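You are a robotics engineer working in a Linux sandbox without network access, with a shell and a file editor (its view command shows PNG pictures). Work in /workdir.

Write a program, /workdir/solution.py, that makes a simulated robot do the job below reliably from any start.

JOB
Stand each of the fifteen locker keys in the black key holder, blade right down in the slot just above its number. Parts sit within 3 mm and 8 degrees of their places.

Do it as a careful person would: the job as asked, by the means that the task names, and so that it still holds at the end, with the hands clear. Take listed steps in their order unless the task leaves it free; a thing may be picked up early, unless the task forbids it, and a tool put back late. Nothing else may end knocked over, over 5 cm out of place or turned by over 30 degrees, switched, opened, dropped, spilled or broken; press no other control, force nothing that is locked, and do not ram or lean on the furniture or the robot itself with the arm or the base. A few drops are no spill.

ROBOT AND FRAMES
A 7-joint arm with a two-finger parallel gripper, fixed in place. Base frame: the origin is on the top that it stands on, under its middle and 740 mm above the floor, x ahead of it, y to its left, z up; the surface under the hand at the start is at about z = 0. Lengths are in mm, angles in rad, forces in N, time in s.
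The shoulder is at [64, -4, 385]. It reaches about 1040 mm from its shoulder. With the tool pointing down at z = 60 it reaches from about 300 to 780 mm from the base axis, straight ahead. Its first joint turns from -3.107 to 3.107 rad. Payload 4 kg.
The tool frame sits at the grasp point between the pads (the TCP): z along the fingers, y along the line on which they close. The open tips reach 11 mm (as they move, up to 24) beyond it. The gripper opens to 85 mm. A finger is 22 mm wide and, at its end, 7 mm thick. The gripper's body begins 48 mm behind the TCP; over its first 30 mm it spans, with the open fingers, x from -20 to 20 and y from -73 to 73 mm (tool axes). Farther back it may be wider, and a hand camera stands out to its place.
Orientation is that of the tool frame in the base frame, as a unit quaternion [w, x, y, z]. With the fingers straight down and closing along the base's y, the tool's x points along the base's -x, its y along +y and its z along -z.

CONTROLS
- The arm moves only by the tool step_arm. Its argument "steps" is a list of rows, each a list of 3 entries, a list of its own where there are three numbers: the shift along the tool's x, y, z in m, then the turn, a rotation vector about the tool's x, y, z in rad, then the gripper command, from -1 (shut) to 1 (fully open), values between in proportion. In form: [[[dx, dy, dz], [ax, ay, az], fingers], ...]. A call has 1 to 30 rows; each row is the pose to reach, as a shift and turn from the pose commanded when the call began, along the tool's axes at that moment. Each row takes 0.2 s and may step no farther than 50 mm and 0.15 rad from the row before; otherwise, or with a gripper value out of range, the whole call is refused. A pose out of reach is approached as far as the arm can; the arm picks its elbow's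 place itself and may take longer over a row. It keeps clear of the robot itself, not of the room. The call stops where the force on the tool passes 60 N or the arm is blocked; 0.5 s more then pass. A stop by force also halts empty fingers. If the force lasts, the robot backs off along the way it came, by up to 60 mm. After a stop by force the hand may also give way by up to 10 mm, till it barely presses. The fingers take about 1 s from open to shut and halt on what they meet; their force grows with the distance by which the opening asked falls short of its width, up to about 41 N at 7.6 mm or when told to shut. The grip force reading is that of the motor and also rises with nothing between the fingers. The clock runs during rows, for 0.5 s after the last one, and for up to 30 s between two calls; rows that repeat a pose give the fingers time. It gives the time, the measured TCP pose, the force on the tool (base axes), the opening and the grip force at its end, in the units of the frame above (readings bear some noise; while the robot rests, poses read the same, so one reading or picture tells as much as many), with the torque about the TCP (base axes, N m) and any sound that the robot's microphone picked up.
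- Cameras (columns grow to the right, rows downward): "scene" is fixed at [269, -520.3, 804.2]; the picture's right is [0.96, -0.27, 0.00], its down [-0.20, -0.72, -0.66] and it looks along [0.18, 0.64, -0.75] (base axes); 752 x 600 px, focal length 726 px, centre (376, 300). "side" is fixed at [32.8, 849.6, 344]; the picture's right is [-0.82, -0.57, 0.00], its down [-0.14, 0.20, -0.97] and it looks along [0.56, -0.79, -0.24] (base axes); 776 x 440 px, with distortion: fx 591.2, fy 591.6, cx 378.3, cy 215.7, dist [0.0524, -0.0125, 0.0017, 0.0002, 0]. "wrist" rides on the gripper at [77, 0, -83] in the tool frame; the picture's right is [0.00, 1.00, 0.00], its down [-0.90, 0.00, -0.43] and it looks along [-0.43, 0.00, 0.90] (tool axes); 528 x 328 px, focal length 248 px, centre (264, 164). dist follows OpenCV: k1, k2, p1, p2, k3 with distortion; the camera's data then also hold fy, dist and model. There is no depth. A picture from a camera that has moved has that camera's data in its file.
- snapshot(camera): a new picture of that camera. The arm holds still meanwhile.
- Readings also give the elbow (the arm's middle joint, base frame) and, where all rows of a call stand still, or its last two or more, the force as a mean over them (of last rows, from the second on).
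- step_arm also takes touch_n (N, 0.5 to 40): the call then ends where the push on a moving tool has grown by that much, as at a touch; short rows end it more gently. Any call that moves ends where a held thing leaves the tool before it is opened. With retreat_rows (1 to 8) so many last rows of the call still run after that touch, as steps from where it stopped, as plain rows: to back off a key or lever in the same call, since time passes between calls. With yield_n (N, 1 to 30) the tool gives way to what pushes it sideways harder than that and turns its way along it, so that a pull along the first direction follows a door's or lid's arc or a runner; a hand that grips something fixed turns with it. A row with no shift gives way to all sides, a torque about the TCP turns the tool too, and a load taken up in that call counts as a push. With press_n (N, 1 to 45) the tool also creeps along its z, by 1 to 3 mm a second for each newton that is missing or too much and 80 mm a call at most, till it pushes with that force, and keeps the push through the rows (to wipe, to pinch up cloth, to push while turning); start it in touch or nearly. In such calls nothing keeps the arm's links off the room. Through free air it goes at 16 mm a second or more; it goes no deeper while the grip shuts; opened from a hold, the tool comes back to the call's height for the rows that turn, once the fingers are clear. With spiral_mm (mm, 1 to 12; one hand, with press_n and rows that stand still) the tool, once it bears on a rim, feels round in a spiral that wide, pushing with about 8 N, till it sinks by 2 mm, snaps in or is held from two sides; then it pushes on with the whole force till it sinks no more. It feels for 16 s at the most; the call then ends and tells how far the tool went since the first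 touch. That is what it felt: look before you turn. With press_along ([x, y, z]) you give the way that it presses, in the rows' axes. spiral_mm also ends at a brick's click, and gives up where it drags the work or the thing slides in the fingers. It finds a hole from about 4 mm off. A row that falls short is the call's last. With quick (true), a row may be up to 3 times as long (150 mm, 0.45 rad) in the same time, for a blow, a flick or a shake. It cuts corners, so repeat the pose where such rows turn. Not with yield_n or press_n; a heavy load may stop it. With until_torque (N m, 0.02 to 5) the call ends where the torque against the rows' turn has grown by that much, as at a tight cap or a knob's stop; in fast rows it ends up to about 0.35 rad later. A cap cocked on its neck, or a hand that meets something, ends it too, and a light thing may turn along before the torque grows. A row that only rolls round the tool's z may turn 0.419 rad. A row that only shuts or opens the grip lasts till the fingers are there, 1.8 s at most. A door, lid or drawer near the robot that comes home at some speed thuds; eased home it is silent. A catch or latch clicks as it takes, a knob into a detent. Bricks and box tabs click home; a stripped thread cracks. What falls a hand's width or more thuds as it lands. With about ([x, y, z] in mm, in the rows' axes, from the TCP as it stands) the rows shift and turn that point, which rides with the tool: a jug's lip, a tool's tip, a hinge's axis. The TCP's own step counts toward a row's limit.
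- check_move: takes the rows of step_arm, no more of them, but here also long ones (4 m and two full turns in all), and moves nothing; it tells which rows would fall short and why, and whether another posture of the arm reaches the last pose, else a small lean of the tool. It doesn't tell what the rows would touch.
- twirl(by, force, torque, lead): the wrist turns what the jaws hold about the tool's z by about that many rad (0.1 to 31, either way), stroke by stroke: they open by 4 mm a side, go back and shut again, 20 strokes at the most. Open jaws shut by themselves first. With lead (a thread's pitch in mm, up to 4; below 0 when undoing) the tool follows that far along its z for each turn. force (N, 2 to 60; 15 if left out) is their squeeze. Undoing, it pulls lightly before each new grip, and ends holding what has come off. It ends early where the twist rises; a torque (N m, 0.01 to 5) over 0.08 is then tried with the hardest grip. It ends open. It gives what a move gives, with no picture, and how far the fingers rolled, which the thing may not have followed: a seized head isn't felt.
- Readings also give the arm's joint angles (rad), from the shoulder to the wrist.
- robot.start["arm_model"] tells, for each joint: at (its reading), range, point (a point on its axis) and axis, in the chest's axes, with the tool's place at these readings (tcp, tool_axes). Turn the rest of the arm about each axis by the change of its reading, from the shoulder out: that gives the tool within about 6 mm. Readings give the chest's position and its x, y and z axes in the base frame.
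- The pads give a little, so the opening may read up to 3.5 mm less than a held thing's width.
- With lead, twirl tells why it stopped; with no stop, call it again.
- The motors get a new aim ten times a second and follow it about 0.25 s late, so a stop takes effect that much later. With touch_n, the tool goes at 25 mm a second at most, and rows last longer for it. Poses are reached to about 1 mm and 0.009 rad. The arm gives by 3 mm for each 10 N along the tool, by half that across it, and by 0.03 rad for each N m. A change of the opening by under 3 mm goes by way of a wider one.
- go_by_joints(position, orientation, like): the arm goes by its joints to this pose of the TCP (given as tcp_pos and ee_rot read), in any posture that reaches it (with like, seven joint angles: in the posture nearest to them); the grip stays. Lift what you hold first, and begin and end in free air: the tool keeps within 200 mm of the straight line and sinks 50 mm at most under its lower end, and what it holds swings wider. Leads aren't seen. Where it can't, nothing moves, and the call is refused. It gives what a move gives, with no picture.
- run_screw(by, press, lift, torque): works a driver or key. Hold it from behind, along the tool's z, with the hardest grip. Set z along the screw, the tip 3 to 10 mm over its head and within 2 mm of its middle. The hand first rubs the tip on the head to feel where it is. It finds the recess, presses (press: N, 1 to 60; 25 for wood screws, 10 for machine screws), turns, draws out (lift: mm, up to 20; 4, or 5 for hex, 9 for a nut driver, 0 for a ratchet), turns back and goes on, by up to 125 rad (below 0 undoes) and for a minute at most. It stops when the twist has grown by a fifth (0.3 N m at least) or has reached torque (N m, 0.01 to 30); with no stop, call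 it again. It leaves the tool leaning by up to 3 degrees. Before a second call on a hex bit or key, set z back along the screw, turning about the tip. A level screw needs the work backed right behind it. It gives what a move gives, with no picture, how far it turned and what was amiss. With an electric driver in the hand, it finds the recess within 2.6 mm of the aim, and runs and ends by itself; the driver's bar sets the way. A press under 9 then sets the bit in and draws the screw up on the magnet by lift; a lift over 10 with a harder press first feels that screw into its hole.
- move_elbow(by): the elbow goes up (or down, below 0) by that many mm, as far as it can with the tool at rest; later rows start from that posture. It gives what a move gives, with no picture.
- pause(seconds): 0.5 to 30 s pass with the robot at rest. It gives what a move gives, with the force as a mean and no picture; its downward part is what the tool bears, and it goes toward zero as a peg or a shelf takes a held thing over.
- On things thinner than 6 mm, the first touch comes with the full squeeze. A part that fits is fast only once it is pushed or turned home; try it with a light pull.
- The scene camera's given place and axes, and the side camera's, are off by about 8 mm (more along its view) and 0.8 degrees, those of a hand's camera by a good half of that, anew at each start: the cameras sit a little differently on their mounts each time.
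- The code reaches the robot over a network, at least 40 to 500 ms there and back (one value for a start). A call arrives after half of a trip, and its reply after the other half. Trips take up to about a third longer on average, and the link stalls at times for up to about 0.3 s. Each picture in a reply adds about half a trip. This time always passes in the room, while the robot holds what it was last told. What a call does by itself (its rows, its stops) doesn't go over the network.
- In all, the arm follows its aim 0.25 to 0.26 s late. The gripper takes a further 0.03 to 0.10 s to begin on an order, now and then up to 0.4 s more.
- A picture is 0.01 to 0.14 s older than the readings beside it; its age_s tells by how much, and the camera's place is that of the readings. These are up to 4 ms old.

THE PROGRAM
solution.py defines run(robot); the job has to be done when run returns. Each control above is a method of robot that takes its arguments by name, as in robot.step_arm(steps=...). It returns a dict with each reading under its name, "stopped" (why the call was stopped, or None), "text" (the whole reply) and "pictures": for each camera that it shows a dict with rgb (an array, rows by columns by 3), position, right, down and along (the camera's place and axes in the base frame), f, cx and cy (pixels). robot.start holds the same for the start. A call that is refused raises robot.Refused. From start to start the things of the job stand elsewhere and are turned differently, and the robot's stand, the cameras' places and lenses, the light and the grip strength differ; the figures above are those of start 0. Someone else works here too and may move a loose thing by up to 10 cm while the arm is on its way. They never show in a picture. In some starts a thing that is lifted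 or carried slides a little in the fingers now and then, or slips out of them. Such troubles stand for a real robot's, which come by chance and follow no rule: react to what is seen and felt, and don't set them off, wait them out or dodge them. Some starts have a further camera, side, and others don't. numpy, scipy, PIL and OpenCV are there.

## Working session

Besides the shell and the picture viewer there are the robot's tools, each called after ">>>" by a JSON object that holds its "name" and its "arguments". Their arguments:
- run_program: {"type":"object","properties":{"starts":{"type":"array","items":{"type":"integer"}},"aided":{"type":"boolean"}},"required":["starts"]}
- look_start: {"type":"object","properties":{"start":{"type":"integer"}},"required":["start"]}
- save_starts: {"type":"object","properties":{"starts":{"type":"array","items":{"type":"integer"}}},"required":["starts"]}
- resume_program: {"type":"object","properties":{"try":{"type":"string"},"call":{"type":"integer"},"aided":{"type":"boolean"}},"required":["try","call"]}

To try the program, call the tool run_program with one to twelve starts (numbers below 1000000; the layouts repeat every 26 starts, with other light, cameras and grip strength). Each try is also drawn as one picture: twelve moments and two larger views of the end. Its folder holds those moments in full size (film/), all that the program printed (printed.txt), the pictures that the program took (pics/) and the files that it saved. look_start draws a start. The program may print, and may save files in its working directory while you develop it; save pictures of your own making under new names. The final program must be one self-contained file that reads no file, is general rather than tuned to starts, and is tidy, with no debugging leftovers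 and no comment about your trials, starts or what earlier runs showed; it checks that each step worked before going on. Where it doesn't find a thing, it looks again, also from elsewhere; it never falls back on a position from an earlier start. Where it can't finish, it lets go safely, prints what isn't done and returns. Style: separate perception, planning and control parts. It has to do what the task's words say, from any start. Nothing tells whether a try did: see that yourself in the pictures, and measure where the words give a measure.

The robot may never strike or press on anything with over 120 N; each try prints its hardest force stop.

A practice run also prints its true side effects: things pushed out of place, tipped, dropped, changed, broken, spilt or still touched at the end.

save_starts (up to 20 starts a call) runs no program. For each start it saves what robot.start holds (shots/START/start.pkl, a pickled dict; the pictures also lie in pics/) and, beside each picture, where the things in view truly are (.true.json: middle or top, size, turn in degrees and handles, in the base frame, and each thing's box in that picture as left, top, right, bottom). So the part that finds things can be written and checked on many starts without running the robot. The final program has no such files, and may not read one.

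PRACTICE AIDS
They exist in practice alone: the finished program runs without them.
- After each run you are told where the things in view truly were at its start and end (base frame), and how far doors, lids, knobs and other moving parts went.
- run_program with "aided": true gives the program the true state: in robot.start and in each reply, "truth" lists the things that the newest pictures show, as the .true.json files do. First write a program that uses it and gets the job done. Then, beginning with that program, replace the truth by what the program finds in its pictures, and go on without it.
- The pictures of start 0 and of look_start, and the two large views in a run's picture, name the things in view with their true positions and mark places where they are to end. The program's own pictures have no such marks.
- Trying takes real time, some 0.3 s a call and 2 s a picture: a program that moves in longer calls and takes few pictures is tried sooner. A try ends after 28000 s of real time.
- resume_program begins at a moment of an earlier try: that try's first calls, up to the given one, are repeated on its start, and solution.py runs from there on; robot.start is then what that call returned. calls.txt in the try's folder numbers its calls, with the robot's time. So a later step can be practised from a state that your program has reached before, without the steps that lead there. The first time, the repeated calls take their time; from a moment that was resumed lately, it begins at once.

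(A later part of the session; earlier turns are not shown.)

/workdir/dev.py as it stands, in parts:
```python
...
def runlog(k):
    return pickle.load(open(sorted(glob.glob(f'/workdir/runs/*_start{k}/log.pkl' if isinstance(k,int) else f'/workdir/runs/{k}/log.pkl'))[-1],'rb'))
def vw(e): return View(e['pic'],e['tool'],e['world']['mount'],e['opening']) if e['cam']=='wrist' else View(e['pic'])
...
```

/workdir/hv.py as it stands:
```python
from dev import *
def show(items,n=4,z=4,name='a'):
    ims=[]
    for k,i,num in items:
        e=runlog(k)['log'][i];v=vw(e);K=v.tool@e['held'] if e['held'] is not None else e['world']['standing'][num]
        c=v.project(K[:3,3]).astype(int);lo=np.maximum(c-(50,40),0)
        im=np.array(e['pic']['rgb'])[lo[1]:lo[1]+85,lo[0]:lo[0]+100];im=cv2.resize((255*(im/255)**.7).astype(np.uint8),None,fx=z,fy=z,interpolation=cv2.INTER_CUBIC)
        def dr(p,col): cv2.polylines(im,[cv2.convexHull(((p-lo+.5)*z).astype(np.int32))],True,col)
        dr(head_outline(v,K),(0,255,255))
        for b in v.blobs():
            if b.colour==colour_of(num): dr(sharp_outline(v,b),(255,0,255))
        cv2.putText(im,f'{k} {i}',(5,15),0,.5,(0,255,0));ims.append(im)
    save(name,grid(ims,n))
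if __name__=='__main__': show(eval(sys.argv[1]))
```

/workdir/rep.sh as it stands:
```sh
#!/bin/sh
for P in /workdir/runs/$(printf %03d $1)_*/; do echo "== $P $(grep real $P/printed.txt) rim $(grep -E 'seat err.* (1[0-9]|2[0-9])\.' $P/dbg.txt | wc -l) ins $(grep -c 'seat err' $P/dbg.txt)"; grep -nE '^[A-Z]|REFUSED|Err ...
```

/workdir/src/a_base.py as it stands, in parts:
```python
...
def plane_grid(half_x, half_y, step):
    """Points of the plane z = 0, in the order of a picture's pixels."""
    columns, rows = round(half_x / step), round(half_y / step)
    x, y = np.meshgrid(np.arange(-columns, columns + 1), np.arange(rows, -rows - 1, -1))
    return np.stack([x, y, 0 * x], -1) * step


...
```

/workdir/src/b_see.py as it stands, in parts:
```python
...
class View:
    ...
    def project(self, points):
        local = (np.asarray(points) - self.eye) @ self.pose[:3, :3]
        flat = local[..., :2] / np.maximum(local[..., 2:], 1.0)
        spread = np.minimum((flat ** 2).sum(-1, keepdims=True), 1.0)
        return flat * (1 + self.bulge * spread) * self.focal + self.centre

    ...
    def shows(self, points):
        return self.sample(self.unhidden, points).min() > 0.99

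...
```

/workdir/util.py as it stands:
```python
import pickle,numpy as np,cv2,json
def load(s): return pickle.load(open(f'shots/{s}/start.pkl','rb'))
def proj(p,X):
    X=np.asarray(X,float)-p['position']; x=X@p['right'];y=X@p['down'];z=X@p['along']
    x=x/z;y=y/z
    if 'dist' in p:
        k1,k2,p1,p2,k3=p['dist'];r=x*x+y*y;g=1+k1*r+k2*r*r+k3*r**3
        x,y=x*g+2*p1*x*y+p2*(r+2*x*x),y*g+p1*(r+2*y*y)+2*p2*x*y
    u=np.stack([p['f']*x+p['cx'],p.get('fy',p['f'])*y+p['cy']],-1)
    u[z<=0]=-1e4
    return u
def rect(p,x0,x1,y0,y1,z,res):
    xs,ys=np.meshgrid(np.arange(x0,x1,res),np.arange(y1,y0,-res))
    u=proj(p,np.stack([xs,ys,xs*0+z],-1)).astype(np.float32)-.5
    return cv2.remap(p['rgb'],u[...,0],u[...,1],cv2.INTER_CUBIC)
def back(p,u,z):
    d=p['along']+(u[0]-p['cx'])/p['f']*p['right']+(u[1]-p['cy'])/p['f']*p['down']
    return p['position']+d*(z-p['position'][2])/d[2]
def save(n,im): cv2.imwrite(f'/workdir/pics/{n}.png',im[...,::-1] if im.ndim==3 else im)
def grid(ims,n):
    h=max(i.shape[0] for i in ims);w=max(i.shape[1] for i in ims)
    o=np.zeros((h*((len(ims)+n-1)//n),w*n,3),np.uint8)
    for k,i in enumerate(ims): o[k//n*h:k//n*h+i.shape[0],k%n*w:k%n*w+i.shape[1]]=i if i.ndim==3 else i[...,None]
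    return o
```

>>> {"name": "run_program", "arguments": {"starts": [30,31,32,33,34,35,36,37,38,39,40,41]}}

```text
start 30: the program ran to its end; ended at 795 s after 467 calls; force stops 0; side effects: none; picture: runs/010_start30/film.png
truly, at the start (base frame, mm): locker one key middle [371.0, 97.0, 6.0], turned -103.0 degrees; locker two key middle [580.0, 493.0, 6.0], turned -144.0 degrees; locker three key middle [616.0, 388.0, 6.0], turned -123.0 degrees; locker four key middle [505.0, 353.0, 6.0], turned 112.0 degrees; locker five key middle [432.0, 24.0, 6.0], turned -150.0 degrees; locker six key middle [548.0, -52.0, 6.0], turned -172.0 degrees; locker seven key middle [862.0, 311.0, 6.0], turned -96.0 degrees; locker eight key middle [485.0, -133.0, 6.0], turned -145.0 degrees; locker nine key middle [837.0, 186.0, 6.0], turned -148.0 degrees; locker ten key middle [430.0, -70.0, 6.0], turned -157.0 degrees; locker eleven key middle [389.0, 238.0, 6.0], turned -42.0 degrees; locker twelve key middle [760.0, 412.0, 6.0], turned -117.0 degrees; locker thirteen key middle [314.0, 204.0, 6.0], turned -152.0 degrees; locker fourteen key middle [481.0, 268.0, 6.0], turned 161.0 degrees; locker fifteen key middle [683.0, 313.0, 6.0], turned -113.0 degrees
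truly, at the end (base frame, mm): locker one key middle [690.0, 193.0, 35.0], turned -135.0 degrees; locker two key middle [653.0, 157.0, 35.0], turned -135.0 degrees; locker three key middle [616.0, 120.0, 35.0], turned -136.0 degrees; locker four key middle [579.0, 83.0, 35.0], turned -135.0 degrees; locker five key middle [542.0, 47.0, 35.0], turned -135.0 degrees; locker six key middle [650.0, 233.0, 35.0], turned -135.0 degrees; locker seven key middle [613.0, 197.0, 35.0], turned -135.0 degrees; locker eight key middle [577.0, 159.0, 35.0], turned -135.0 degrees; locker nine key middle [540.0, 123.0, 35.0], turned -135.0 degrees; locker ten key middle [503.0, 86.0, 35.0], turned -135.0 degrees; locker eleven key middle [610.0, 273.0, 35.0], turned -135.0 degrees; locker twelve key middle [574.0, 236.0, 35.0], turned -135.0 degrees; locker thirteen key middle [537.0, 199.0, 35.0], turned -135.0 degrees; locker fourteen key middle [500.0, 162.0, 35.0], turned -135.0 degrees; locker fifteen key middle [463.0, 125.0, 35.0], turned -135.0 degrees; brass bush middle [181.0, -40.0, 14.0], turned -135.0 degrees
All keys stand in their slots.
real 581.1230759620667 cpu 28.02998124

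start 31: the program ran to its end; ended at 879 s after 506 calls; force stops 0; side effects: none; picture: runs/010_start31/film.png
truly, at the start (base frame, mm): locker one key middle [366.0, 132.0, 6.0], turned -139.0 degrees; locker two key middle [559.0, 458.0, 6.0], turned -106.0 degrees; locker three key middle [459.0, 390.0, 6.0], turned -146.0 degrees; locker four key middle [611.0, 368.0, 6.0], turned 114.0 degrees; locker five key middle [413.0, 31.0, 6.0], turned -153.0 degrees; locker six key middle [546.0, -58.0, 6.0], turned -165.0 degrees; locker seven key middle [874.0, 311.0, 6.0], turned -138.0 degrees; locker eight key middle [471.0, -148.0, 6.0], turned -123.0 degrees; locker nine key middle [785.0, 201.0, 6.0], turned -142.0 degrees; locker ten key middle [357.0, -57.0, 6.0], turned -143.0 degrees; locker eleven key middle [398.0, 205.0, 6.0], turned -64.0 degrees; locker twelve key middle [776.0, 363.0, 6.0], turned -135.0 degrees; locker thirteen key middle [270.0, 114.0, 6.0], turned -160.0 degrees; locker fourteen key middle [516.0, 342.0, 6.0], turned 153.0 degrees; locker fifteen key middle [749.0, 311.0, 6.0], turned -108.0 degrees
truly, at the end (base frame, mm): locker one key middle [689.0, 192.0, 35.0], turned -135.0 degrees; locker two key middle [653.0, 156.0, 35.0], turned -135.0 degrees; locker three key middle [616.0, 119.0, 35.0], turned -135.0 degrees; locker four key middle [579.0, 83.0, 35.0], turned -135.0 degrees; locker five key middle [542.0, 46.0, 35.0], turned -135.0 degrees; locker six key middle [650.0, 233.0, 35.0], turned -135.0 degrees; locker seven key middle [614.0, 196.0, 35.0], turned -135.0 degrees; locker eight key middle [576.0, 158.0, 35.0], turned -135.0 degrees; locker nine key middle [540.0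, 122.0, 35.0], turned -135.0 degrees; locker ten key middle [503.0, 86.0, 35.0], turned -135.0 degrees; locker eleven key middle [611.0, 272.0, 35.0], turned -135.0 degrees; locker twelve key middle [574.0, 235.0, 35.0], turned -136.0 degrees; locker thirteen key middle [537.0, 199.0, 35.0], turned -135.0 degrees; locker fourteen key middle [500.0, 161.0, 35.0], turned -135.0 degrees; locker fifteen key middle [463.0, 125.0, 35.0], turned -135.0 degrees; brass bush middle [181.0, -40.0, 14.0], turned -135.0 degrees
Key 10: the arm was stopped on its way
Key 12: the arm was stopped on its way
All keys stand in their slots.
real 676.0052371025085 cpu 32.290654565

start 32: the program ran to its end; ended at 858 s after 486 calls; force stops 0; side effects: none; picture: runs/010_start32/film.png
truly, at the start (base frame, mm): locker one key middle [169.0, 280.0, 6.0], turned -75.0 degrees; locker two key middle [149.0, 659.0, 6.0], turned -89.0 degrees; locker three key middle [244.0, 686.0, 6.0], turned -104.0 degrees; locker four key middle [150.0, 573.0, 6.0], turned 152.0 degrees; locker five key middle [284.0, 265.0, 6.0], turned -89.0 degrees; locker six key middle [495.0, 361.0, 6.0], turned -108.0 degrees; locker seven key middle [542.0, 625.0, 6.0], turned -101.0 degrees; locker eight key middle [467.0, 265.0, 6.0], turned -100.0 degrees; locker nine key middle [410.0, 700.0, 6.0], turned -81.0 degrees; locker ten key middle [364.0, 247.0, 6.0], turned -100.0 degrees; locker eleven key middle [136.0, 469.0, 6.0], turned 12.0 degrees; locker twelve key middle [401.0, 794.0, 6.0], turned -93.0 degrees; locker thirteen key middle [296.0, 163.0, 6.0], turned -110.0 degrees; locker fourteen key middle [197.0, 492.0, 6.0], turned 165.0 degrees; locker fifteen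 key middle [333.0, 659.0, 6.0], turned -95.0 degrees
truly, at the end (base frame, mm): locker one key middle [400.0, 575.0, 35.0], turned -90.0 degrees; locker two key middle [401.0, 523.0, 35.0], turned -90.0 degrees; locker three key middle [401.0, 471.0, 35.0], turned -90.0 degrees; locker four key middle [401.0, 419.0, 35.0], turned -90.0 degrees; locker five key middle [401.0, 367.0, 35.0], turned -90.0 degrees; locker six key middle [345.0, 575.0, 35.0], turned -90.0 degrees; locker seven key middle [345.0, 523.0, 35.0], turned -90.0 degrees; locker eight key middle [345.0, 471.0, 35.0], turned -90.0 degrees; locker nine key middle [345.0, 419.0, 35.0], turned -90.0 degrees; locker ten key middle [345.0, 367.0, 35.0], turned -90.0 degrees; locker eleven key middle [289.0, 575.0, 35.0], turned -90.0 degrees; locker twelve key middle [289.0, 523.0, 35.0], turned -90.0 degrees; locker thirteen key middle [289.0, 470.0, 35.0], turned -90.0 degrees; locker fourteen key middle [289.0, 419.0, 35.0], turned -90.0 degrees; locker fifteen key middle [289.0, 367.0, 35.0], turned -91.0 degrees; brass bush middle [206.0, 50.0, 14.0], turned -90.0 degrees
Key 12: the fingers did not close on the key
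All keys stand in their slots.
real 614.8909425735474 cpu 29.018684868

start 33: the program ran to its end; ended at 790 s after 469 calls; force stops 0; side effects: none; picture: runs/010_start33/film.png
truly, at the start (base frame, mm): locker one key middle [279.0, -211.0, 6.0], turned -152.0 degrees; locker two key middle [783.0, -221.0, 6.0], turned 174.0 degrees; locker three key middle [639.0, -204.0, 6.0], turned -158.0 degrees; locker four key middle [510.0, -138.0, 6.0], turned 97.0 degrees; locker five key middle [269.0, -315.0, 6.0], turned 151.0 degrees; locker six key middle [299.0, -493.0, 6.0], turned -168.0 degrees; locker seven key middle [804.0, -351.0, 6.0], turned 165.0 degrees; locker eight key middle [261.0, -407.0, 6.0], turned 169.0 degrees; locker nine key middle [675.0, -511.0, 6.0], turned -130.0 degrees; locker ten key middle [185.0, -309.0, 6.0], turned -170.0 degrees; locker eleven key middle [376.0, -172.0, 6.0], turned -113.0 degrees; locker twelve key middle [776.0, -440.0, 6.0], turned 173.0 degrees; locker thirteen key middle [152.0, -223.0, 6.0], turned 177.0 degrees; locker fourteen key middle [523.0, -196.0, 6.0], turned 75.0 degrees; locker fifteen key middle [657.0, -418.0, 6.0], turned 171.0 degrees; cable guard middle [10.0, -386.0, 20.0], turned -180.0 degrees
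truly, at the end (base frame, mm): locker one key middle [574.0, -401.0, 35.0], turned 180.0 degrees; locker two key middle [522.0, -401.0, 35.0], turned -180.0 degrees; locker three key middle [470.0, -401.0, 35.0], turned -180.0 degrees; locker four key middle [418.0, -401.0, 35.0], turned 180.0 degrees; locker five key middle [366.0, -401.0, 35.0], turned -180.0 degrees; locker six key middle [574.0, -345.0, 35.0], turned 180.0 degrees; locker seven key middle [522.0, -345.0, 35.0], turned -180.0 degrees; locker eight key middle [470.0, -345.0, 35.0], turned -180.0 degrees; locker nine key middle [418.0, -345.0, 35.0], turned -180.0 degrees; locker ten key middle [366.0, -345.0, 35.0], turned -180.0 degrees; locker eleven key middle [574.0, -289.0, 35.0], turned -180.0 degrees; locker twelve key middle [522.0, -289.0, 35.0], turned 180.0 degrees; locker thirteen key middle [470.0, -289.0, 35.0], turned 180.0 degrees; locker fourteen key middle [418.0, -289.0, 35.0], turned 180.0 degrees; locker fifteen key middle [366.0, -289.0, 35.0], turned 180.0 degrees
All keys stand in their slots.
real 584.26451587677 cpu 27.093245564

start 34: the program ran to its end; ended at 796 s after 482 calls; force stops 0; side effects: none; picture: runs/010_start34/film.png
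truly, at the start (base frame, mm): locker one key middle [198.0, 248.0, 6.0], turned -69.0 degrees; locker two key middle [139.0, 651.0, 6.0], turned -54.0 degrees; locker three key middle [237.0, 692.0, 6.0], turned -46.0 degrees; locker four key middle [144.0, 509.0, 6.0], turned -177.0 degrees; locker five key middle [325.0, 268.0, 6.0], turned -119.0 degrees; locker six key middle [412.0, 289.0, 6.0], turned -97.0 degrees; locker seven key middle [516.0, 711.0, 6.0], turned -99.0 degrees; locker eight key middle [434.0, 180.0, 6.0], turned -87.0 degrees; locker nine key middle [514.0, 604.0, 6.0], turned -48.0 degrees; locker ten key middle [326.0, 192.0, 6.0], turned -69.0 degrees; locker eleven key middle [187.0, 364.0, 6.0], turned 0.0 degrees; locker twelve key middle [452.0, 776.0, 6.0], turned -66.0 degrees; locker thirteen key middle [198.0, 179.0, 6.0], turned -95.0 degrees; locker fourteen key middle [205.0, 505.0, 6.0], turned -165.0 degrees; locker fifteen key middle [404.0, 652.0, 6.0], turned -103.0 degrees; cable guard middle [386.0, 10.0, 20.0], turned -90.0 degrees
truly, at the end (base frame, mm): locker one key middle [401.0, 574.0, 35.0], turned -90.0 degrees; locker two key middle [401.0, 523.0, 35.0], turned -90.0 degrees; locker three key middle [401.0, 471.0, 35.0], turned -90.0 degrees; locker four key middle [401.0, 419.0, 35.0], turned -90.0 degrees; locker five key middle [401.0, 366.0, 35.0], turned -89.0 degrees; locker six key middle [345.0, 574.0, 35.0], turned -90.0 degrees; locker seven key middle [345.0, 523.0, 35.0], turned -90.0 degrees; locker eight key middle [345.0, 470.0, 35.0], turned -90.0 degrees; locker nine key middle [345.0, 418.0, 35.0], turned -90.0 degrees; locker ten key middle [345.0, 367.0, 35.0], turned -90.0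 degrees; locker eleven key middle [288.0, 575.0, 35.0], turned -90.0 degrees; locker twelve key middle [289.0, 523.0, 35.0], turned -90.0 degrees; locker thirteen key middle [289.0, 470.0, 35.0], turned -90.0 degrees; locker fourteen key middle [289.0, 418.0, 35.0], turned -90.0 degrees; locker fifteen key middle [289.0, 366.0, 35.0], turned -90.0 degrees
All keys stand in their slots.
real 592.1853137016296 cpu 30.58166533

start 35: the program ran to its end; ended at 810 s after 475 calls; force stops 0; side effects: none; picture: runs/010_start35/film.png
truly, at the start (base frame, mm): locker one key middle [286.0, 144.0, 6.0], turned -112.0 degrees; locker two key middle [559.0, 462.0, 6.0], turned -123.0 degrees; locker three key middle [579.0, 328.0, 6.0], turned -111.0 degrees; locker four key middle [477.0, 311.0, 6.0], turned 170.0 degrees; locker five key middle [304.0, 33.0, 6.0], turned -139.0 degrees; locker six key middle [412.0, -63.0, 6.0], turned -128.0 degrees; locker seven key middle [853.0, 251.0, 6.0], turned -139.0 degrees; locker eight key middle [475.0, -129.0, 6.0], turned -109.0 degrees; locker nine key middle [744.0, 75.0, 6.0], turned -107.0 degrees; locker ten key middle [348.0, 71.0, 6.0], turned -160.0 degrees; locker eleven key middle [375.0, 166.0, 6.0], turned -34.0 degrees; locker twelve key middle [660.0, 381.0, 6.0], turned -130.0 degrees; locker thirteen key middle [309.0, -114.0, 6.0], turned -137.0 degrees; locker fourteen key middle [421.0, 234.0, 6.0], turned 146.0 degrees; locker fifteen key middle [732.0, 275.0, 6.0], turned -152.0 degrees
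truly, at the end (base frame, mm): locker one key middle [655.0, 158.0, 35.0], turned -135.0 degrees; locker two key middle [617.0, 121.0, 35.0], turned -135.0 degrees; locker three key middle [581.0, 84.0, 35.0], turned -135.0 degrees; locker four key middle [544.0, 47.0, 35.0], turned -135.0 degrees; locker five key middle [507.0, 11.0, 35.0], turned -135.0 degrees; locker six key middle [615.0, 197.0, 35.0], turned -135.0 degrees; locker seven key middle [578.0, 161.0, 35.0], turned -135.0 degrees; locker eight key middle [541.0, 124.0, 35.0], turned -135.0 degrees; locker nine key middle [504.0, 86.0, 35.0], turned -135.0 degrees; locker ten key middle [467.0, 50.0, 35.0], turned -135.0 degrees; locker eleven key middle [574.0, 237.0, 35.0], turned -135.0 degrees; locker twelve key middle [538.0, 200.0, 35.0], turned -135.0 degrees; locker thirteen key middle [502.0, 163.0, 35.0], turned -135.0 degrees; locker fourteen key middle [464.0, 126.0, 35.0], turned -135.0 degrees; locker fifteen key middle [428.0, 90.0, 35.0], turned -135.0 degrees
All keys stand in their slots.
real 626.3447916507721 cpu 28.1815777

start 36: the program ran to its end; ended at 759 s after 474 calls; force stops 0; side effects: none; picture: runs/010_start36/film.png
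truly, at the start (base frame, mm): locker one key middle [216.0, 253.0, 6.0], turned -96.0 degrees; locker two key middle [128.0, 657.0, 6.0], turned -74.0 degrees; locker three key middle [112.0, 567.0, 6.0], turned -54.0 degrees; locker four key middle [183.0, 549.0, 6.0], turned -159.0 degrees; locker five key middle [339.0, 243.0, 6.0], turned -105.0 degrees; locker six key middle [473.0, 259.0, 6.0], turned -101.0 degrees; locker seven key middle [505.0, 671.0, 6.0], turned -115.0 degrees; locker eight key middle [468.0, 186.0, 6.0], turned -94.0 degrees; locker nine key middle [424.0, 708.0, 6.0], turned -78.0 degrees; locker ten key middle [336.0, 173.0, 6.0], turned -92.0 degrees; locker eleven key middle [192.0, 390.0, 6.0], turned 19.0 degrees; locker twelve key middle [237.0, 637.0, 6.0], turned -60.0 degrees; locker thirteen key middle [223.0, 197.0, 6.0], turned -101.0 degrees; locker fourteen key middle [205.0, 465.0, 6.0], turned -178.0 degrees; locker fifteen key middle [293.0, 708.0, 6.0], turned -109.0 degrees; cable guard middle [386.0, 10.0, 20.0], turned -90.0 degrees
truly, at the end (base frame, mm): locker one key middle [401.0, 574.0, 35.0], turned -90.0 degrees; locker two key middle [400.0, 523.0, 35.0], turned -91.0 degrees; locker three key middle [401.0, 470.0, 35.0], turned -90.0 degrees; locker four key middle [400.0, 418.0, 35.0], turned -90.0 degrees; locker five key middle [401.0, 366.0, 35.0], turned -90.0 degrees; locker six key middle [345.0, 575.0, 35.0], turned -90.0 degrees; locker seven key middle [345.0, 522.0, 35.0], turned -90.0 degrees; locker eight key middle [345.0, 471.0, 35.0], turned -90.0 degrees; locker nine key middle [345.0, 419.0, 35.0], turned -90.0 degrees; locker ten key middle [345.0, 366.0, 35.0], turned -90.0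 degrees; locker eleven key middle [289.0, 574.0, 35.0], turned -90.0 degrees; locker twelve key middle [289.0, 523.0, 35.0], turned -90.0 degrees; locker thirteen key middle [288.0, 470.0, 35.0], turned -90.0 degrees; locker fourteen key middle [289.0, 418.0, 35.0], turned -90.0 degrees; locker fifteen key middle [289.0, 367.0, 35.0], turned -90.0 degrees; brass bush middle [206.0, 50.0, 14.0], turned -90.0 degrees
All keys stand in their slots.
real 560.7493672370911 cpu 27.753345066

start 37: the program ran to its end; ended at 1101 s after 572 calls; force stops 0; side effects: none; picture: runs/010_start37/film.png
truly, at the start (base frame, mm): locker one key middle [126.0, 354.0, 6.0], turned -48.0 degrees; locker two key middle [238.0, 757.0, 6.0], turned -104.0 degrees; locker three key middle [211.0, 686.0, 6.0], turned -66.0 degrees; locker four key middle [211.0, 597.0, 6.0], turned -169.0 degrees; locker five key middle [199.0, 250.0, 6.0], turned -108.0 degrees; locker six key middle [306.0, 246.0, 6.0], turned -115.0 degrees; locker seven key middle [405.0, 754.0, 6.0], turned -93.0 degrees; locker eight key middle [459.0, 155.0, 6.0], turned -105.0 degrees; locker nine key middle [472.0, 624.0, 6.0], turned -49.0 degrees; locker ten key middle [369.0, 190.0, 6.0], turned -89.0 degrees; locker eleven key middle [227.0, 323.0, 6.0], turned 15.0 degrees; locker twelve key middle [436.0, 688.0, 6.0], turned -76.0 degrees; locker thirteen key middle [233.0, 159.0, 6.0], turned -50.0 degrees; locker fourteen key middle [148.0, 466.0, 6.0], turned 172.0 degrees; locker fifteen key middle [285.0, 681.0, 6.0], turned -80.0 degrees
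truly, at the end (base frame, mm): locker one key middle [401.0, 575.0, 35.0], turned -90.0 degrees; locker two key middle [401.0, 523.0, 35.0], turned -90.0 degrees; locker three key middle [401.0, 470.0, 35.0], turned -90.0 degrees; locker four key middle [401.0, 419.0, 35.0], turned -90.0 degrees; locker five key middle [401.0, 366.0, 35.0], turned -90.0 degrees; locker six key middle [345.0, 575.0, 35.0], turned -90.0 degrees; locker seven key middle [345.0, 523.0, 35.0], turned -90.0 degrees; locker eight key middle [345.0, 471.0, 35.0], turned -90.0 degrees; locker nine key middle [345.0, 418.0, 35.0], turned -90.0 degrees; locker ten key middle [345.0, 366.0, 35.0], turned -90.0 degrees; locker eleven key middle [289.0, 575.0, 35.0], turned -90.0 degrees; locker twelve key middle [289.0, 522.0, 35.0], turned -90.0 degrees; locker thirteen key middle [289.0, 471.0, 35.0], turned -90.0 degrees; locker fourteen key middle [289.0, 419.0, 35.0], turned -90.0 degrees; locker fifteen key middle [289.0, 366.0, 35.0], turned -90.0 degrees
Key 3: the fingers did not close on the key
Key 3: the key slipped out of the fingers
Key 9: the arm was stopped on its way
Key 15: the arm was stopped on its way
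All keys stand in their slots.
real 749.591769695282 cpu 37.747196878

start 38: the program ran to its end; ended at 1610 s after 843 calls; force stops 0; side effects: none; picture: runs/010_start38/film.png
truly, at the start (base frame, mm): locker one key middle [177.0, -421.0, 6.0], turned -107.0 degrees; locker two key middle [160.0, 50.0, 6.0], turned -83.0 degrees; locker three key middle [153.0, -15.0, 6.0], turned -69.0 degrees; locker four key middle [140.0, -231.0, 6.0], turned 167.0 degrees; locker five key middle [273.0, -420.0, 6.0], turned -126.0 degrees; locker six key middle [419.0, -415.0, 6.0], turned -88.0 degrees; locker seven key middle [459.0, 46.0, 6.0], turned -92.0 degrees; locker eight key middle [418.0, -486.0, 6.0], turned -117.0 degrees; locker nine key middle [510.0, -65.0, 6.0], turned -53.0 degrees; locker ten key middle [308.0, -492.0, 6.0], turned -95.0 degrees; locker eleven key middle [181.0, -337.0, 6.0], turned 21.0 degrees; locker twelve key middle [252.0, 48.0, 6.0], turned -109.0 degrees; locker thirteen key middle [221.0, -547.0, 6.0], turned -118.0 degrees; locker fourteen key middle [194.0, -134.0, 6.0], turned -179.0 degrees; locker fifteen key middle [355.0, -29.0, 6.0], turned -68.0 degrees
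truly, at the end (base frame, mm): locker one key middle [401.0, -126.0, 35.0], turned 90.0 degrees; locker two key middle [401.0, -178.0, 35.0], turned 90.0 degrees; locker three key middle [401.0, -230.0, 35.0], turned 90.0 degrees; locker four key middle [401.0, -282.0, 35.0], turned -90.0 degrees; locker five key middle [401.0, -334.0, 35.0], turned -90.0 degrees; locker six key middle [345.0, -126.0, 35.0], turned 90.0 degrees; locker seven key middle [345.0, -178.0, 35.0], turned 90.0 degrees; locker eight key middle [345.0, -230.0, 35.0], turned 90.0 degrees; locker nine key middle [345.0, -282.0, 35.0], turned -90.0 degrees; locker ten key middle [345.0, -334.0, 35.0], turned -90.0 degrees; locker eleven key middle [289.0, -126.0, 35.0], turned 90.0 degrees; locker twelve key middle [571.0, 42.0, 27.0], turned -129.0 degrees; locker thirteen key middle [289.0, -230.0, 35.0], turned 90.0 degrees; locker fourteen key middle [289.0, -282.0, 35.0], turned -90.0 degrees; locker fifteen key middle [289.0, -334.0, 35.0], turned -90.0 degrees
Key 3: the fingers did not close on the key
Key 8: the arm was stopped on its way
Key 10: the key slipped out of the fingers
Key 10: the key slipped out of the fingers
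Key 11: the key does not show in the fingers
Key 11: the key does not show in the fingers
Key 12: the key does not show in the fingers
Key 12: the arm was stopped on its way
Key 12: the key was not found
Key 12: the key was not found
Key 12: the key was not found
Key 12: the key was not found
Key 12: the key was not found
Key 12: the key was not found
Not done: keys [12] were not seen to stand in their slots.
real 1030.5131392478943 cpu 78.025591184

start 39: the program ran to its end; ended at 757 s after 492 calls; force stops 0; side effects: none; picture: runs/010_start39/film.png
truly, at the start (base frame, mm): locker one key middle [326.0, 167.0, 6.0], turned -158.0 degrees; locker two key middle [554.0, 361.0, 6.0], turned -108.0 degrees; locker three key middle [634.0, 295.0, 6.0], turned -156.0 degrees; locker four key middle [472.0, 274.0, 6.0], turned 129.0 degrees; locker five key middle [340.0, 16.0, 6.0], turned -109.0 degrees; locker six key middle [469.0, -124.0, 6.0], turned -120.0 degrees; locker seven key middle [847.0, 242.0, 6.0], turned -107.0 degrees; locker eight key middle [433.0, -184.0, 6.0], turned -107.0 degrees; locker nine key middle [801.0, 51.0, 6.0], turned -146.0 degrees; locker ten key middle [401.0, -37.0, 6.0], turned -108.0 degrees; locker eleven key middle [408.0, 142.0, 6.0], turned -20.0 degrees; locker twelve key middle [759.0, 320.0, 6.0], turned -137.0 degrees; locker thirteen key middle [339.0, -142.0, 6.0], turned -166.0 degrees; locker fourteen key middle [504.0, 221.0, 6.0], turned 157.0 degrees; locker fifteen key middle [713.0, 229.0, 6.0], turned -159.0 degrees; cable guard middle [280.0, -266.0, 20.0], turned -135.0 degrees
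truly, at the end (base frame, mm): locker one key middle [690.0, 122.0, 35.0], turned -135.0 degrees; locker two key middle [653.0, 85.0, 35.0], turned -135.0 degrees; locker three key middle [616.0, 48.0, 35.0], turned -135.0 degrees; locker four key middle [579.0, 12.0, 35.0], turned -136.0 degrees; locker five key middle [542.0, -25.0, 35.0], turned -135.0 degrees; locker six key middle [650.0, 162.0, 35.0], turned -135.0 degrees; locker seven key middle [613.0, 125.0, 35.0], turned -135.0 degrees; locker eight key middle [576.0, 88.0, 35.0], turned -135.0 degrees; locker nine key middle [539.0, 51.0, 35.0], turned -135.0 degrees; locker ten key middle [503.0, 15.0, 35.0], turned -135.0 degrees; locker eleven key middle [611.0, 202.0, 35.0], turned -135.0 degrees; locker twelve key middle [573.0, 165.0, 35.0], turned -135.0 degrees; locker thirteen key middle [537.0, 128.0, 35.0], turned -135.0 degrees; locker fourteen key middle [500.0, 91.0, 35.0], turned -135.0 degrees; locker fifteen key middle [464.0, 55.0, 35.0], turned -135.0 degrees
Key 2: the fingers did not close on the key
All keys stand in their slots.
real 588.6621572971344 cpu 29.898492855

start 40: the program ran to its end; ended at 1230 s after 701 calls; force stops 0; side effects: none; picture: runs/010_start40/film.png
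truly, at the start (base frame, mm): locker one key middle [363.0, 40.0, 6.0], turned -159.0 degrees; locker two key middle [566.0, 391.0, 6.0], turned -104.0 degrees; locker three key middle [489.0, 319.0, 6.0], turned -121.0 degrees; locker four key middle [643.0, 276.0, 6.0], turned 142.0 degrees; locker five key middle [406.0, -52.0, 6.0], turned -146.0 degrees; locker six key middle [482.0, -135.0, 6.0], turned -115.0 degrees; locker seven key middle [814.0, 331.0, 6.0], turned -157.0 degrees; locker eight key middle [346.0, -159.0, 6.0], turned -113.0 degrees; locker nine key middle [751.0, 57.0, 6.0], turned -135.0 degrees; locker ten key middle [367.0, -103.0, 6.0], turned -139.0 degrees; locker eleven key middle [400.0, 115.0, 6.0], turned -45.0 degrees; locker twelve key middle [782.0, 255.0, 6.0], turned -131.0 degrees; locker thirteen key middle [290.0, -67.0, 6.0], turned -99.0 degrees; locker fourteen key middle [541.0, 263.0, 6.0], turned 166.0 degrees; locker fifteen key middle [735.0, 171.0, 6.0], turned -153.0 degrees; cable guard middle [280.0, -266.0, 20.0], turned -135.0 degrees
truly, at the end (base frame, mm): locker one key middle [690.0, 123.0, 35.0], turned -135.0 degrees; locker two key middle [653.0, 86.0, 35.0], turned -135.0 degrees; locker three key middle [617.0, 49.0, 35.0], turned -135.0 degrees; locker four key middle [580.0, 12.0, 35.0], turned -135.0 degrees; locker five key middle [543.0, -25.0, 35.0], turned -135.0 degrees; locker six key middle [650.0, 162.0, 35.0], turned -136.0 degrees; locker seven key middle [667.0, 325.0, 14.0], turned -116.0 degrees; locker eight key middle [577.0, 88.0, 35.0], turned 45.0 degrees; locker nine key middle [539.0, 52.0, 35.0], turned -134.0 degrees; locker ten key middle [503.0, 15.0, 35.0],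 turned -135.0 degrees; locker eleven key middle [610.0, 202.0, 35.0], turned -135.0 degrees; locker twelve key middle [574.0, 165.0, 35.0], turned -135.0 degrees; locker thirteen key middle [537.0, 128.0, 35.0], turned -135.0 degrees; locker fourteen key middle [500.0, 91.0, 35.0], turned -135.0 degrees; locker fifteen key middle [463.0, 54.0, 35.0], turned -135.0 degrees; brass bush middle [181.0, -110.0, 14.0], turned -135.0 degrees
Key 7: the key slipped out of the fingers
Key 7: the key was not found
Key 8: the arm was stopped on its way
Key 7: the key was not found
Key 7: the key was not found
Key 7: the key was not found
Key 7: the key was not found
Key 7: the key was not found
Key 7: the key was not found
Not done: keys [7] were not seen to stand in their slots.
real 840.8830287456512 cpu 71.007236076

start 41: the program ran to its end; ended at 831 s after 488 calls; force stops 0; side effects: none; picture: runs/010_start41/film.png
truly, at the start (base frame, mm): locker one key middle [353.0, 84.0, 6.0], turned -132.0 degrees; locker two key middle [631.0, 492.0, 6.0], turned -97.0 degrees; locker three key middle [473.0, 392.0, 6.0], turned -114.0 degrees; locker four key middle [408.0, 305.0, 6.0], turned 171.0 degrees; locker five key middle [412.0, 18.0, 6.0], turned -132.0 degrees; locker six key middle [561.0, -103.0, 6.0], turned -180.0 degrees; locker seven key middle [847.0, 355.0, 6.0], turned -93.0 degrees; locker eight key middle [369.0, -104.0, 6.0], turned -139.0 degrees; locker nine key middle [780.0, 90.0, 6.0], turned -106.0 degrees; locker ten key middle [439.0, -62.0, 6.0], turned -148.0 degrees; locker eleven key middle [386.0, 204.0, 6.0], turned -36.0 degrees; locker twelve key middle [776.0, 234.0, 6.0], turned -148.0 degrees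; locker thirteen key middle [287.0, 126.0, 6.0], turned -102.0 degrees; locker fourteen key middle [526.0, 329.0, 6.0], turned 151.0 degrees; locker fifteen key middle [714.0, 300.0, 6.0], turned -172.0 degrees
truly, at the end (base frame, mm): locker one key middle [690.0, 193.0, 35.0], turned -135.0 degrees; locker two key middle [653.0, 156.0, 35.0], turned -135.0 degrees; locker three key middle [616.0, 119.0, 35.0], turned -135.0 degrees; locker four key middle [580.0, 83.0, 35.0], turned -135.0 degrees; locker five key middle [543.0, 46.0, 35.0], turned -135.0 degrees; locker six key middle [650.0, 233.0, 35.0], turned -135.0 degrees; locker seven key middle [614.0, 196.0, 35.0], turned -135.0 degrees; locker eight key middle [577.0, 159.0, 35.0], turned -135.0 degrees; locker nine key middle [540.0, 122.0, 35.0], turned -135.0 degrees; locker ten key middle [503.0, 86.0, 35.0], turned -135.0 degrees; locker eleven key middle [610.0, 272.0, 35.0], turned -135.0 degrees; locker twelve key middle [574.0, 236.0, 35.0], turned -135.0 degrees; locker thirteen key middle [537.0, 199.0, 35.0], turned -135.0 degrees; locker fourteen key middle [500.0, 162.0, 35.0], turned -135.0 degrees; locker fifteen key middle [463.0, 125.0, 35.0], turned -135.0 degrees
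All keys stand in their slots.
real 645.9849750995636 cpu 29.703049635
```

```bash
cd /workdir && ./rep.sh 10 110 | grep -v 'not found\|review set()\|All keys'; grep -h -B3 -E '^Key.*(stopped|slipped)' runs/010_*/dbg.txt | grep -v update_w | cut -c1-130
```

```text
== /workdir/runs/010_start30/ real 581.1230759620667 cpu 28.02998124 rim 0 ins 15
== /workdir/runs/010_start31/ real 676.0052371025085 cpu 32.290654565 rim 1 ins 16
357:Key 10: the arm was stopped on its way
428:Key 12: the arm was stopped on its way
== /workdir/runs/010_start32/ real 614.8909425735474 cpu 29.018684868 rim 2 ins 17
403:Key 12: the fingers did not close on the key
== /workdir/runs/010_start33/ real 584.26451587677 cpu 27.093245564 rim 0 ins 15
== /workdir/runs/010_start34/ real 592.1853137016296 cpu 30.58166533 rim 0 ins 15
== /workdir/runs/010_start35/ real 626.3447916507721 cpu 28.1815777 rim 1 ins 16
== /workdir/runs/010_start36/ real 560.7493672370911 cpu 27.753345066 rim 0 ins 15
160:refind_key (5, None, np.float64(0.06))
== /workdir/runs/010_start37/ real 749.591769695282 cpu 37.747196878 rim 2 ins 17
113:Key 3: the fingers did not close on the key
130:Key 3: the key slipped out of the fingers
303:Key 9: the arm was stopped on its way
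529:Key 15: the arm was stopped on its way
== /workdir/runs/010_start38/ real 1030.5131392478943 cpu 78.025591184 rim 0 ins 14
105:Key 3: the fingers did not close on the key
269:Key 8: the arm was stopped on its way
356:Key 10: the key slipped out of the fingers
379:Key 10: the key slipped out of the fingers
417:fit_head (11, None)
418:Key 11: the key does not show in the fingers
443:fit_head (11, None)
444:Key 11: the key does not show in the fingers
470:fit_head (12, None)
471:Key 12: the key does not show in the fingers
486:refind_key (12, None, np.float64(0.27))
499:Key 12: the arm was stopped on its way
917:Not done: keys [12] were not seen to stand in their slots.
== /workdir/runs/010_start39/ real 588.6621572971344 cpu 29.898492855 rim 2 ins 17
74:Key 2: the fingers did not close on the key
== /workdir/runs/010_start40/ real 840.8830287456512 cpu 71.007236076 rim 1 ins 15
223:Key 7: the key slipped out of the fingers
268:Key 8: the arm was stopped on its way
762:Not done: keys [7] were not seen to stand in their slots.
== /workdir/runs/010_start41/ real 645.9849750995636 cpu 29.703049635 rim 5 ins 20
73:refind_key (2, None, np.float64(0.09))
  [315] step t555.0 p[371.6 -74.8  27.7] f[ 0.7 -0.4  0.7] w28.1  
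  [316] step t556.5 p[371.  -73.9  82.5] f[0.2 0.7 0.2] w28.1  
  [317] go_b t559.2 p[468.9  -1.7  89.6] f[-0.1 -0.3 -0.4] w0.0 dq 0.43 STOP the held thing left the tool; the commanded pose is n
Key 10: the arm was stopped on its way
--
  [377] step t664.7 p[789.9 362.5  82.5] f[-0.8 -0.1 -0.5] w30.0  
  [378] go_b t667.0 p[653.7 410.4  83.1] f[ 0.6 -0.9 -0.4] w30.0 dq 0.01 
  [379] go_b t669.2 p[520.3 456.1  82.5] f[-0.4  0.7 -0.2] w0.0 dq 0.03 STOP the held thing left the tool; the commanded pose is n
Key 12: the arm was stopped on its way
--
  [113] step t235.9 p[265.6 767.2  28.3] f[-1.  -0.1 -0.3] w28.0  
  [114] step t237.7 p[265.2 766.6  83.6] f[-0.4 -0.5 -0.8] w28.0  
  [115] go_b t241.2 p[120.4 659.5  83. ] f[-0.4 -0.7  0.3] w0.0 dq 0.05 
Key 3: the key slipped out of the fingers
--
  [264] step t534.6 p[479.5 629.9  26.9] f[-0.4  0.2  0. ] w27.9  
  [265] step t536.4 p[480.6 628.9  82.5] f[-0.3  0.   0. ] w26.0  
  [266] go_b t537.5 p[480.5 629.2  82. ] f[-0.1  0.5  0.6] w0.0 dq 0.59 STOP the held thing left the tool; the commanded pose is n
Key 9: the arm was stopped on its way
--
  [462] step t915.5 p[293.3 681.5  28. ] f[-0.1  0.5  0. ] w28.0  
  [463] step t917.2 p[294.8 681.2  83.1] f[-0.6  0.4  0.6] w22.7  
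  [464] go_b t918.3 p[294.5 682.3  83. ] f[-0.1  1.  -0.3] w0.1 dq 0.98 STOP the held thing left the tool; the commanded pose is n
Key 15: the arm was stopped on its way
--
  [237] step t483.8 p[ 428.4 -491.5   26.1] f[-0.2 -0.2 -0.2] w28.7  
  [238] step t485.4 p[ 428.1 -490.9   81.1] f[-0.1  0.3  0.1] w27.5  
  [239] go_b t486.6 p[ 428.2 -491.1   80.7] f[ 0.2 -0.4  0.4] w0.1 dq 0.78 STOP the held thing left the tool; the commanded pose i
Key 8: the arm was stopped on its way
--
  [313] go_b t640.0 p[ 344.8 -555.2   90.7] f[ 0.1 -0.1  0.1] w28.2 dq 0.04 
  [314] go_b t643.6 p[ 349.9 -580.    98.9] f[-0.1 -0.6  0. ] w28.2 dq 0.04 
  [315] go_b t647.0 p[ 367.2 -544.7  107.8] f[0.  0.7 0.2] w0.0 dq 0.01 
Key 10: the key slipped out of the fingers
--
  [333] step t683.1 p[ 380.9 -611.5   82.8] f[ 0.4 -0.3 -0.5] w28.0  
  [334] go_b t686.2 p[ 361.7 -519.    96.8] f[-0.2 -0.4 -0.1] w28.0 dq 0.02 
  [335] go_b t688.8 p[ 342.5 -426.8  109.9] f[-0.3  0.1 -0.2] w0.1 dq 0.02 
Key 10: the key slipped out of the fingers
--
  [437] step t879.9 p[543.6  41.9  81.8] f[ 0.1 -0.1 -0.1] w27.9  
  [438] go_b t881.8 p[532.1  30.7 109.2] f[-0.1  0.4  0.2] w27.9 dq 0.01 
  [439] go_b t884.3 p[469.7 -26.9 118. ] f[-0.4 -0.1 -0.2] w0.0 dq 0.06 STOP the held thing left the tool; the commanded pose is n
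Key 12: the arm was stopped on its way
--
  [197] step t371.4 p[826.2 325.   82.9] f[0.4 0.  0.2] w29.9  
  [198] go_b t373.6 p[747.8 321.8  83.2] f[-0.6  0.4 -0.1] w29.9 dq 0.03 
  [199] go_b t375.5 p[668.8 319.3  82.6] f[0.4 0.1 0.4] w7.1 dq 0.05 
Key 7: the key slipped out of the fingers
--
  [238] step t441.4 p[ 367.8 -167.5   82.6] f[0.6 0.  0.1] w27.8  
  [239] go_b t444.8 p[432.2 -77.2  97.1] f[ 0.1  0.2 -0.5] w27.8 dq 0.01 
  [240] go_b t447.6 p[483.7  -9.7 103.4] f[ 0.   0.2 -0.6] w0.0 dq 0.14 STOP the held thing left the tool; the commanded pose is n
Key 8: the arm was stopped on its way
```

```bash
cd /workdir && sed -n '410,420p;466,520p' runs/010_start38/dbg.txt | cut -c1-150; sed -n '222,240p' runs/010_start40/dbg.txt | cut -c1-150
```

```text
  [362] step t735.8 p[ 508.2 -320.4   26.9] f[ 0.2 -0.1  0.1] w28.0  
  [363] step t737.4 p[ 507.8 -319.7   82.5] f[-0.7 -1.3  0.5] w28.0  
  [364] go_b t740.8 p[ 441.9 -254.9  147.5] f[ 0.3  0.4 -1.6] w28.0 dq 0.00 
  [365] go_b t743.1 p[ 375.5 -190.9  162.2] f[-0.1 -0.8  0.6] w28.0 dq 0.03 
  [366] go_b t745.7 p[ 308.9 -126.2  126.4] f[ 0.3  0.7 -0.1] w28.0 dq 0.04 
  [367] step t748.6 p[ 266.6 -126.4   96.5] f[-0.4  0.5 -0.6] w28.0  
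  [369] pic52 wrist
fit_head (11, None)
Key 11: the key does not show in the fingers
  [370] step t751.8 p[ 268.3 -125.5  120.2] f[ 0.6 -0.2  0.3] w28.0  
  [371] go_b t754.5 p[ 371.1 -111.3  132.5] f[ 0.8 -0.4 -0.3] w28.0 dq 0.02 
  [412] go_b t837.9 p[ 298.1 -105.4  111.5] f[-0.1 -1.4 -0.1] w28.0 dq 0.04 
  [413] go_b t841.2 p[ 308.9 -177.7  126.2] f[ 0.4  0.7 -0.5] w28.0 dq 0.04 
  [414] step t844.1 p[ 268.5 -178.1   96.3] f[-0.8  0.2 -0.5] w28.0  
  [416] pic56 wrist
fit_head (12, None)
Key 12: the key does not show in the fingers
  [417] step t847.2 p[ 268.2 -178.5  120. ] f[ 0.6 -0.4  0.4] w28.0  
  [418] go_b t849.0 p[ 282.5 -167.2  142.9] f[0.1 0.7 0.4] w28.0 dq 0.02 
  [419] go_b t851.4 p[ 364.5 -102.5  131.6] f[ 0.  -0.1  0. ] w28.0 dq 0.03 
  [420] go_b t853.7 p[448.2 -38.3 120.2] f[-0.2 -0.7  0.2] w28.0 dq 0.00 
  [421] go_b t856.3 p[530.9  27.5 108.8] f[ 0.1 -0.1  0. ] w28.0 dq 0.02 
  [422] go_b t857.6 p[543.9  37.4  81.2] f[-0.8  0.  -0.9] w28.0 dq 0.02 
  [423] step t860.5 p[543.5  37.9  32.6] f[ 0.2  0.1 -0.3] w28.0  
  [424] step t862.3 p[544.6  37.5  28.1] f[-0.4  0.2  0.5] w28.0  STOP stopped in row 4: the force on the tool changed by as much as was asked; the co
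  [425] step t863.5 p[544.5  37.5  28.1] f[ 0.3  0.2 -0.9] w39.9  
  [426] step t865.1 p[543.1  38.2  83.6] f[-0.2  1.  -1. ] w39.9  
plan KEY 12 holder w28.0 spin-0 lean40 cost7.0 at[-280.  200.  -26.]
  [427] step t866.3 p[543.1  38.   83.1] f[-0.5 -0.1 -0.7] w39.9  
  [428] go_b t867.3 p[544.   38.   82.2] f[0.  1.2 0. ] w39.9 dq 0.04 
  [430] pic57 wrist
refind_key (12, None, np.float64(0.27))
update_world ([11, 12, 13, 14, 15], [(2, [475.0, 56.0, -25.0])])
plan KEY 12 holder w28.0 spin-0 lean40 cost7.0 at[-284.27  200.11  -26.  ]
  [431] step t870.5 p[543.9  37.9  82.2] f[-0.2 -0.6  0.3] w39.9  
  [432] go_b t871.7 p[544.6  41.5  81.2] f[ 0.2  0.8 -0.6] w39.9 dq 0.04 
  [434] pic58 wrist
refind_key (12, array([-0.14,  0.12,  0.  ,  0.  ,  0.  , -0.4 ]), np.float64(0.95))
update_world ([11, 12, 13, 14, 15], [(2, [475.0, 56.0, -25.0])])
  [435] step t876.8 p[543.5  41.9  26.9] f[ 0.5 -0.9 -0.1] w39.9  
  [436] step t878.2 p[544.7  41.7  27.3] f[0.6 0.5 1. ] w27.9  
  [437] step t879.9 p[543.6  41.9  81.8] f[ 0.1 -0.1 -0.1] w27.9  
  [438] go_b t881.8 p[532.1  30.7 109.2] f[-0.1  0.4  0.2] w27.9 dq 0.01 
  [439] go_b t884.3 p[469.7 -26.9 118. ] f[-0.4 -0.1 -0.2] w0.0 dq 0.06 STOP the held thing left the tool; the commanded pose is now the measured one
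Key 12: the arm was stopped on its way
  [440] step t885.4 p[469.2 -26.8 123. ] f[ 1.4  0.  -0.3] w0.0  
  [441] step t887.4 p[469.5 -26.8 123. ] f[-0.4  0.2 -0.3] w70.3  
plan KEY 13 bench w28.0 spin180 lean8 cost10.3 at[ 322.65 -114.86  -26.  ]
  [442] step t889.4 p[469.5 -26.8 123. ] f[ 0.1  1.1 -0.2] w40.5  
  [443] go_b t891.6 p[ 475.2 -388.8  102.2] f[-0.3 -0.7  0. ] w40.5 dq 0.04 
  [444] go_b t894.2 p[ 230.  -552.7   81.8] f[-1.7 -0.5 -0.5] w40.5 dq 0.03 
  [446] pic59 wrist
refind_key (13, array([-0.36,  0.05,  0.  ,  0.  ,  0.  ,  0.04]), np.float64(0.98))
update_world ([11, 13, 14, 15], [(0, [432.0, -136.0, -25.0]), (2, [475.0, 56.0, -25.0])])
  [447] step t899.5 p[ 230.6 -552.1   26.7] f[ 1.2 -0.1  0.1] w40.5  
  [448] step t900.9 p[ 230.7 -552.    27.1] f[-0.1  0.1  1.1] w28.1  
  [449] step t902.6 p[ 229.9 -551.9   82.9] f[ 1.3 -0.6 -0.9] w28.1  
  [450] go_b t904.8 p[ 425.  -459.8   81.3] f[-0.2 -1.2 -0.3] w28.1 dq 0.02 
  [451] step t907.7 p[ 424.7 -459.9   32.4] f[-0.5 -0.1 -1. ] w28.1  
  [452] step t909.3 p[ 424.8 -460.5   27.1] f[ 0.  -0.5  0.3] w28.1  
  [453] step t910.6 p[ 424.8 -460.1   26. ] f[-0.5  0.4  0.5] w40.8  
  [454] step t912.2 p[ 424.6 -459.    80.8] f[ 0.   0.8 -0.1] w40.8  
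plan KEY 13 holder w28.0 spin-0 lean40 cost8.9 at[230.  80. -26.]
  [455] step t913.3 p[ 424.9 -459.5   80.8] f[ 0.5 -0.6 -1.2] w40.8  
  [456] go_b t916.8 p[ 428.8 -457.6   81.2] f[-0.3  0.1  0.1] w40.8 dq 0.08 
  [457] go_b t920.0 p[ 432.6 -454.6   81.2] f[-0.7  0.5  1.3] w40.8 dq 0.03 
  [199] go_b t375.5 p[668.8 319.3  82.6] f[0.4 0.1 0.4] w7.1 dq 0.05 
Key 7: the key slipped out of the fingers
  [200] step t376.5 p[668.6 319.   81.7] f[-0.2 -0.2 -0.2] w0.0  STOP stopped in row 1: the held thing left the tool; the commanded pose is now the me
  [201] step t378.8 p[669.8 319.2 120.2] f[-0.5  0.6  0.2] w0.0  
  [202] step t380.9 p[669.8 319.1 119.7] f[ 0.  -0.6  0.6] w69.9  
  [203] pic32 scene
  [204] go_b t383.8 p[629.9 295.2 103.8] f[0.  0.4 0.8] w69.9 dq 0.03 
  [206] pic33 wrist
update_world ([8, 9, 10, 11, 12, 13, 14, 15], [(1, [-227.0, -92.0, -25.0])])
  [207] go_b t389.1 p[534.2 129.9 187.2] f[-0.5  0.2 -0.6] w69.9 dq 0.01 
  [209] pic34 wrist
update_world ([8, 9, 10, 11, 12, 13, 14, 15], [(1, [-235.0, -95.0, -25.0])])
  [210] go_b t394.3 p[351.4 277.3 187.4] f[-0.2 -0.7  0.3] w69.9 dq 0.03 
  [212] pic35 wrist
update_world ([8, 9, 10, 11, 12, 13, 14, 15], [(1, [-235.0, -95.0, -25.0])])
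  [213] go_b t399.2 p[296.   66.5 180.1] f[ 0.4 -0.2  0.5] w69.9 dq 0.01 
  [215] pic36 wrist
update_world ([8, 9, 10, 11, 12, 13, 14, 15], [(1, [-235.0, -95.0, -25.0])])
  [216] go_b t404.0 p[ 461.9 -133.3  186.4] f[-0.7 -0.4  0. ] w69.9 dq 0.04 
```

```bash
cd /workdir && python3 hv.py '[(38,52,11),(38,54,11),(38,56,12)]' && cp pics/a.png pics/b.png && grep -n -B1 -m3 -E 'update_world.*\(2, \[-[23]' runs/010_start38/dbg.txt | cut -c1-150; grep -B1 -E 'update_world.*\(2, \[-[23]' runs/010_start38/dbg.txt | grep -o 'pic[0-9]*' | tr '\n' ' '
```

```text
672-  [595] pic81 wrist
673:update_world ([], [(2, [-271.0, 227.0, -25.0]), (0, [432.0, -136.0, -25.0]), (2, [475.0, 56.0, -25.0])])
--
677-  [600] pic82 wrist
678:update_world ([], [(2, [458.0, 37.0, -25.0]), (2, [-271.0, 227.0, -25.0]), (0, [432.0, -136.0, -25.0])])
--
680-  [603] pic83 wrist
681:update_world ([], [(2, [458.0, 37.0, -25.0]), (2, [-271.0, 227.0, -25.0]), (0, [432.0, -136.0, -25.0])])
pic81 pic82 pic83 pic84 pic85 pic86 pic87 pic88 pic89 pic91 pic92 pic93 pic94 pic95 pic96 pic97 pic98 pic99 pic106 pic107 pic108 pic109 pic110 pic111 pic112 pic113 pic114 pic116 pic117 pic118 pic119 pic120 pic121 pic122 pic123 pic124 pic131 pic132 pic133 pic134 pic135 pic136 pic137 pic138 pic139 pic141 pic142 pic143 pic144 pic145 pic146 pic147 pic148 pic149 
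```

View /workdir/pics/b.png

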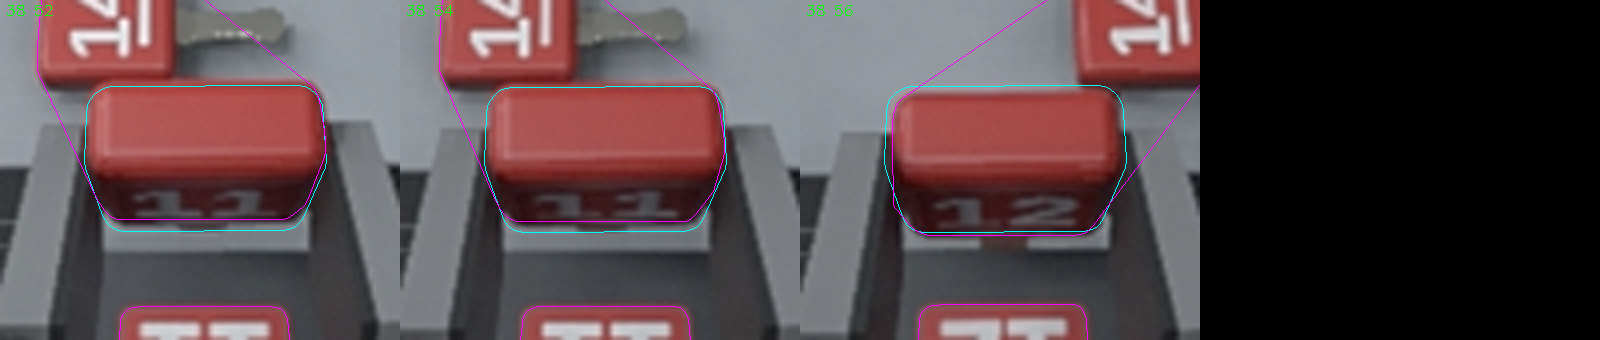

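```bash
cd /workdir && python3 - <<'E'
from dev import *
ims=[]
for k,p in ((38,(571,42,15)),(40,(667,325,14))):
    L=runlog(k)['log'];c=[]
    for i,e in enumerate(L):
        if i<(59 if k==38 else 33) or e['cam']!='wrist': continue
        v=vw(e)
        if v.shows(np.array(p)+plane_grid(25,25,25)) and all(norm(v.eye-x[2])>40 for x in c): c.append((norm(v.eye-p),i,v.eye))
    for d,i,_ in sorted(c,key=lambda x:x[0])[:4]:
        v=vw(L[i]);x,y=v.project(np.array(p,float)).astype(int)
        im=cv2.getRectSubPix(np.array(L[i]['pic']['rgb']),(100,100),(int(x),int(y)));im=cv2.resize(im,None,fx=3,fy=3,interpolation=cv2.INTER_CUBIC);cv2.putText(im,f'{k} {i} d{d:.0f}',(5,20),0,.6,(0,255,0),1);ims.append(im)
save('a',grid(ims,4))
E
```

```text
(no output)
```

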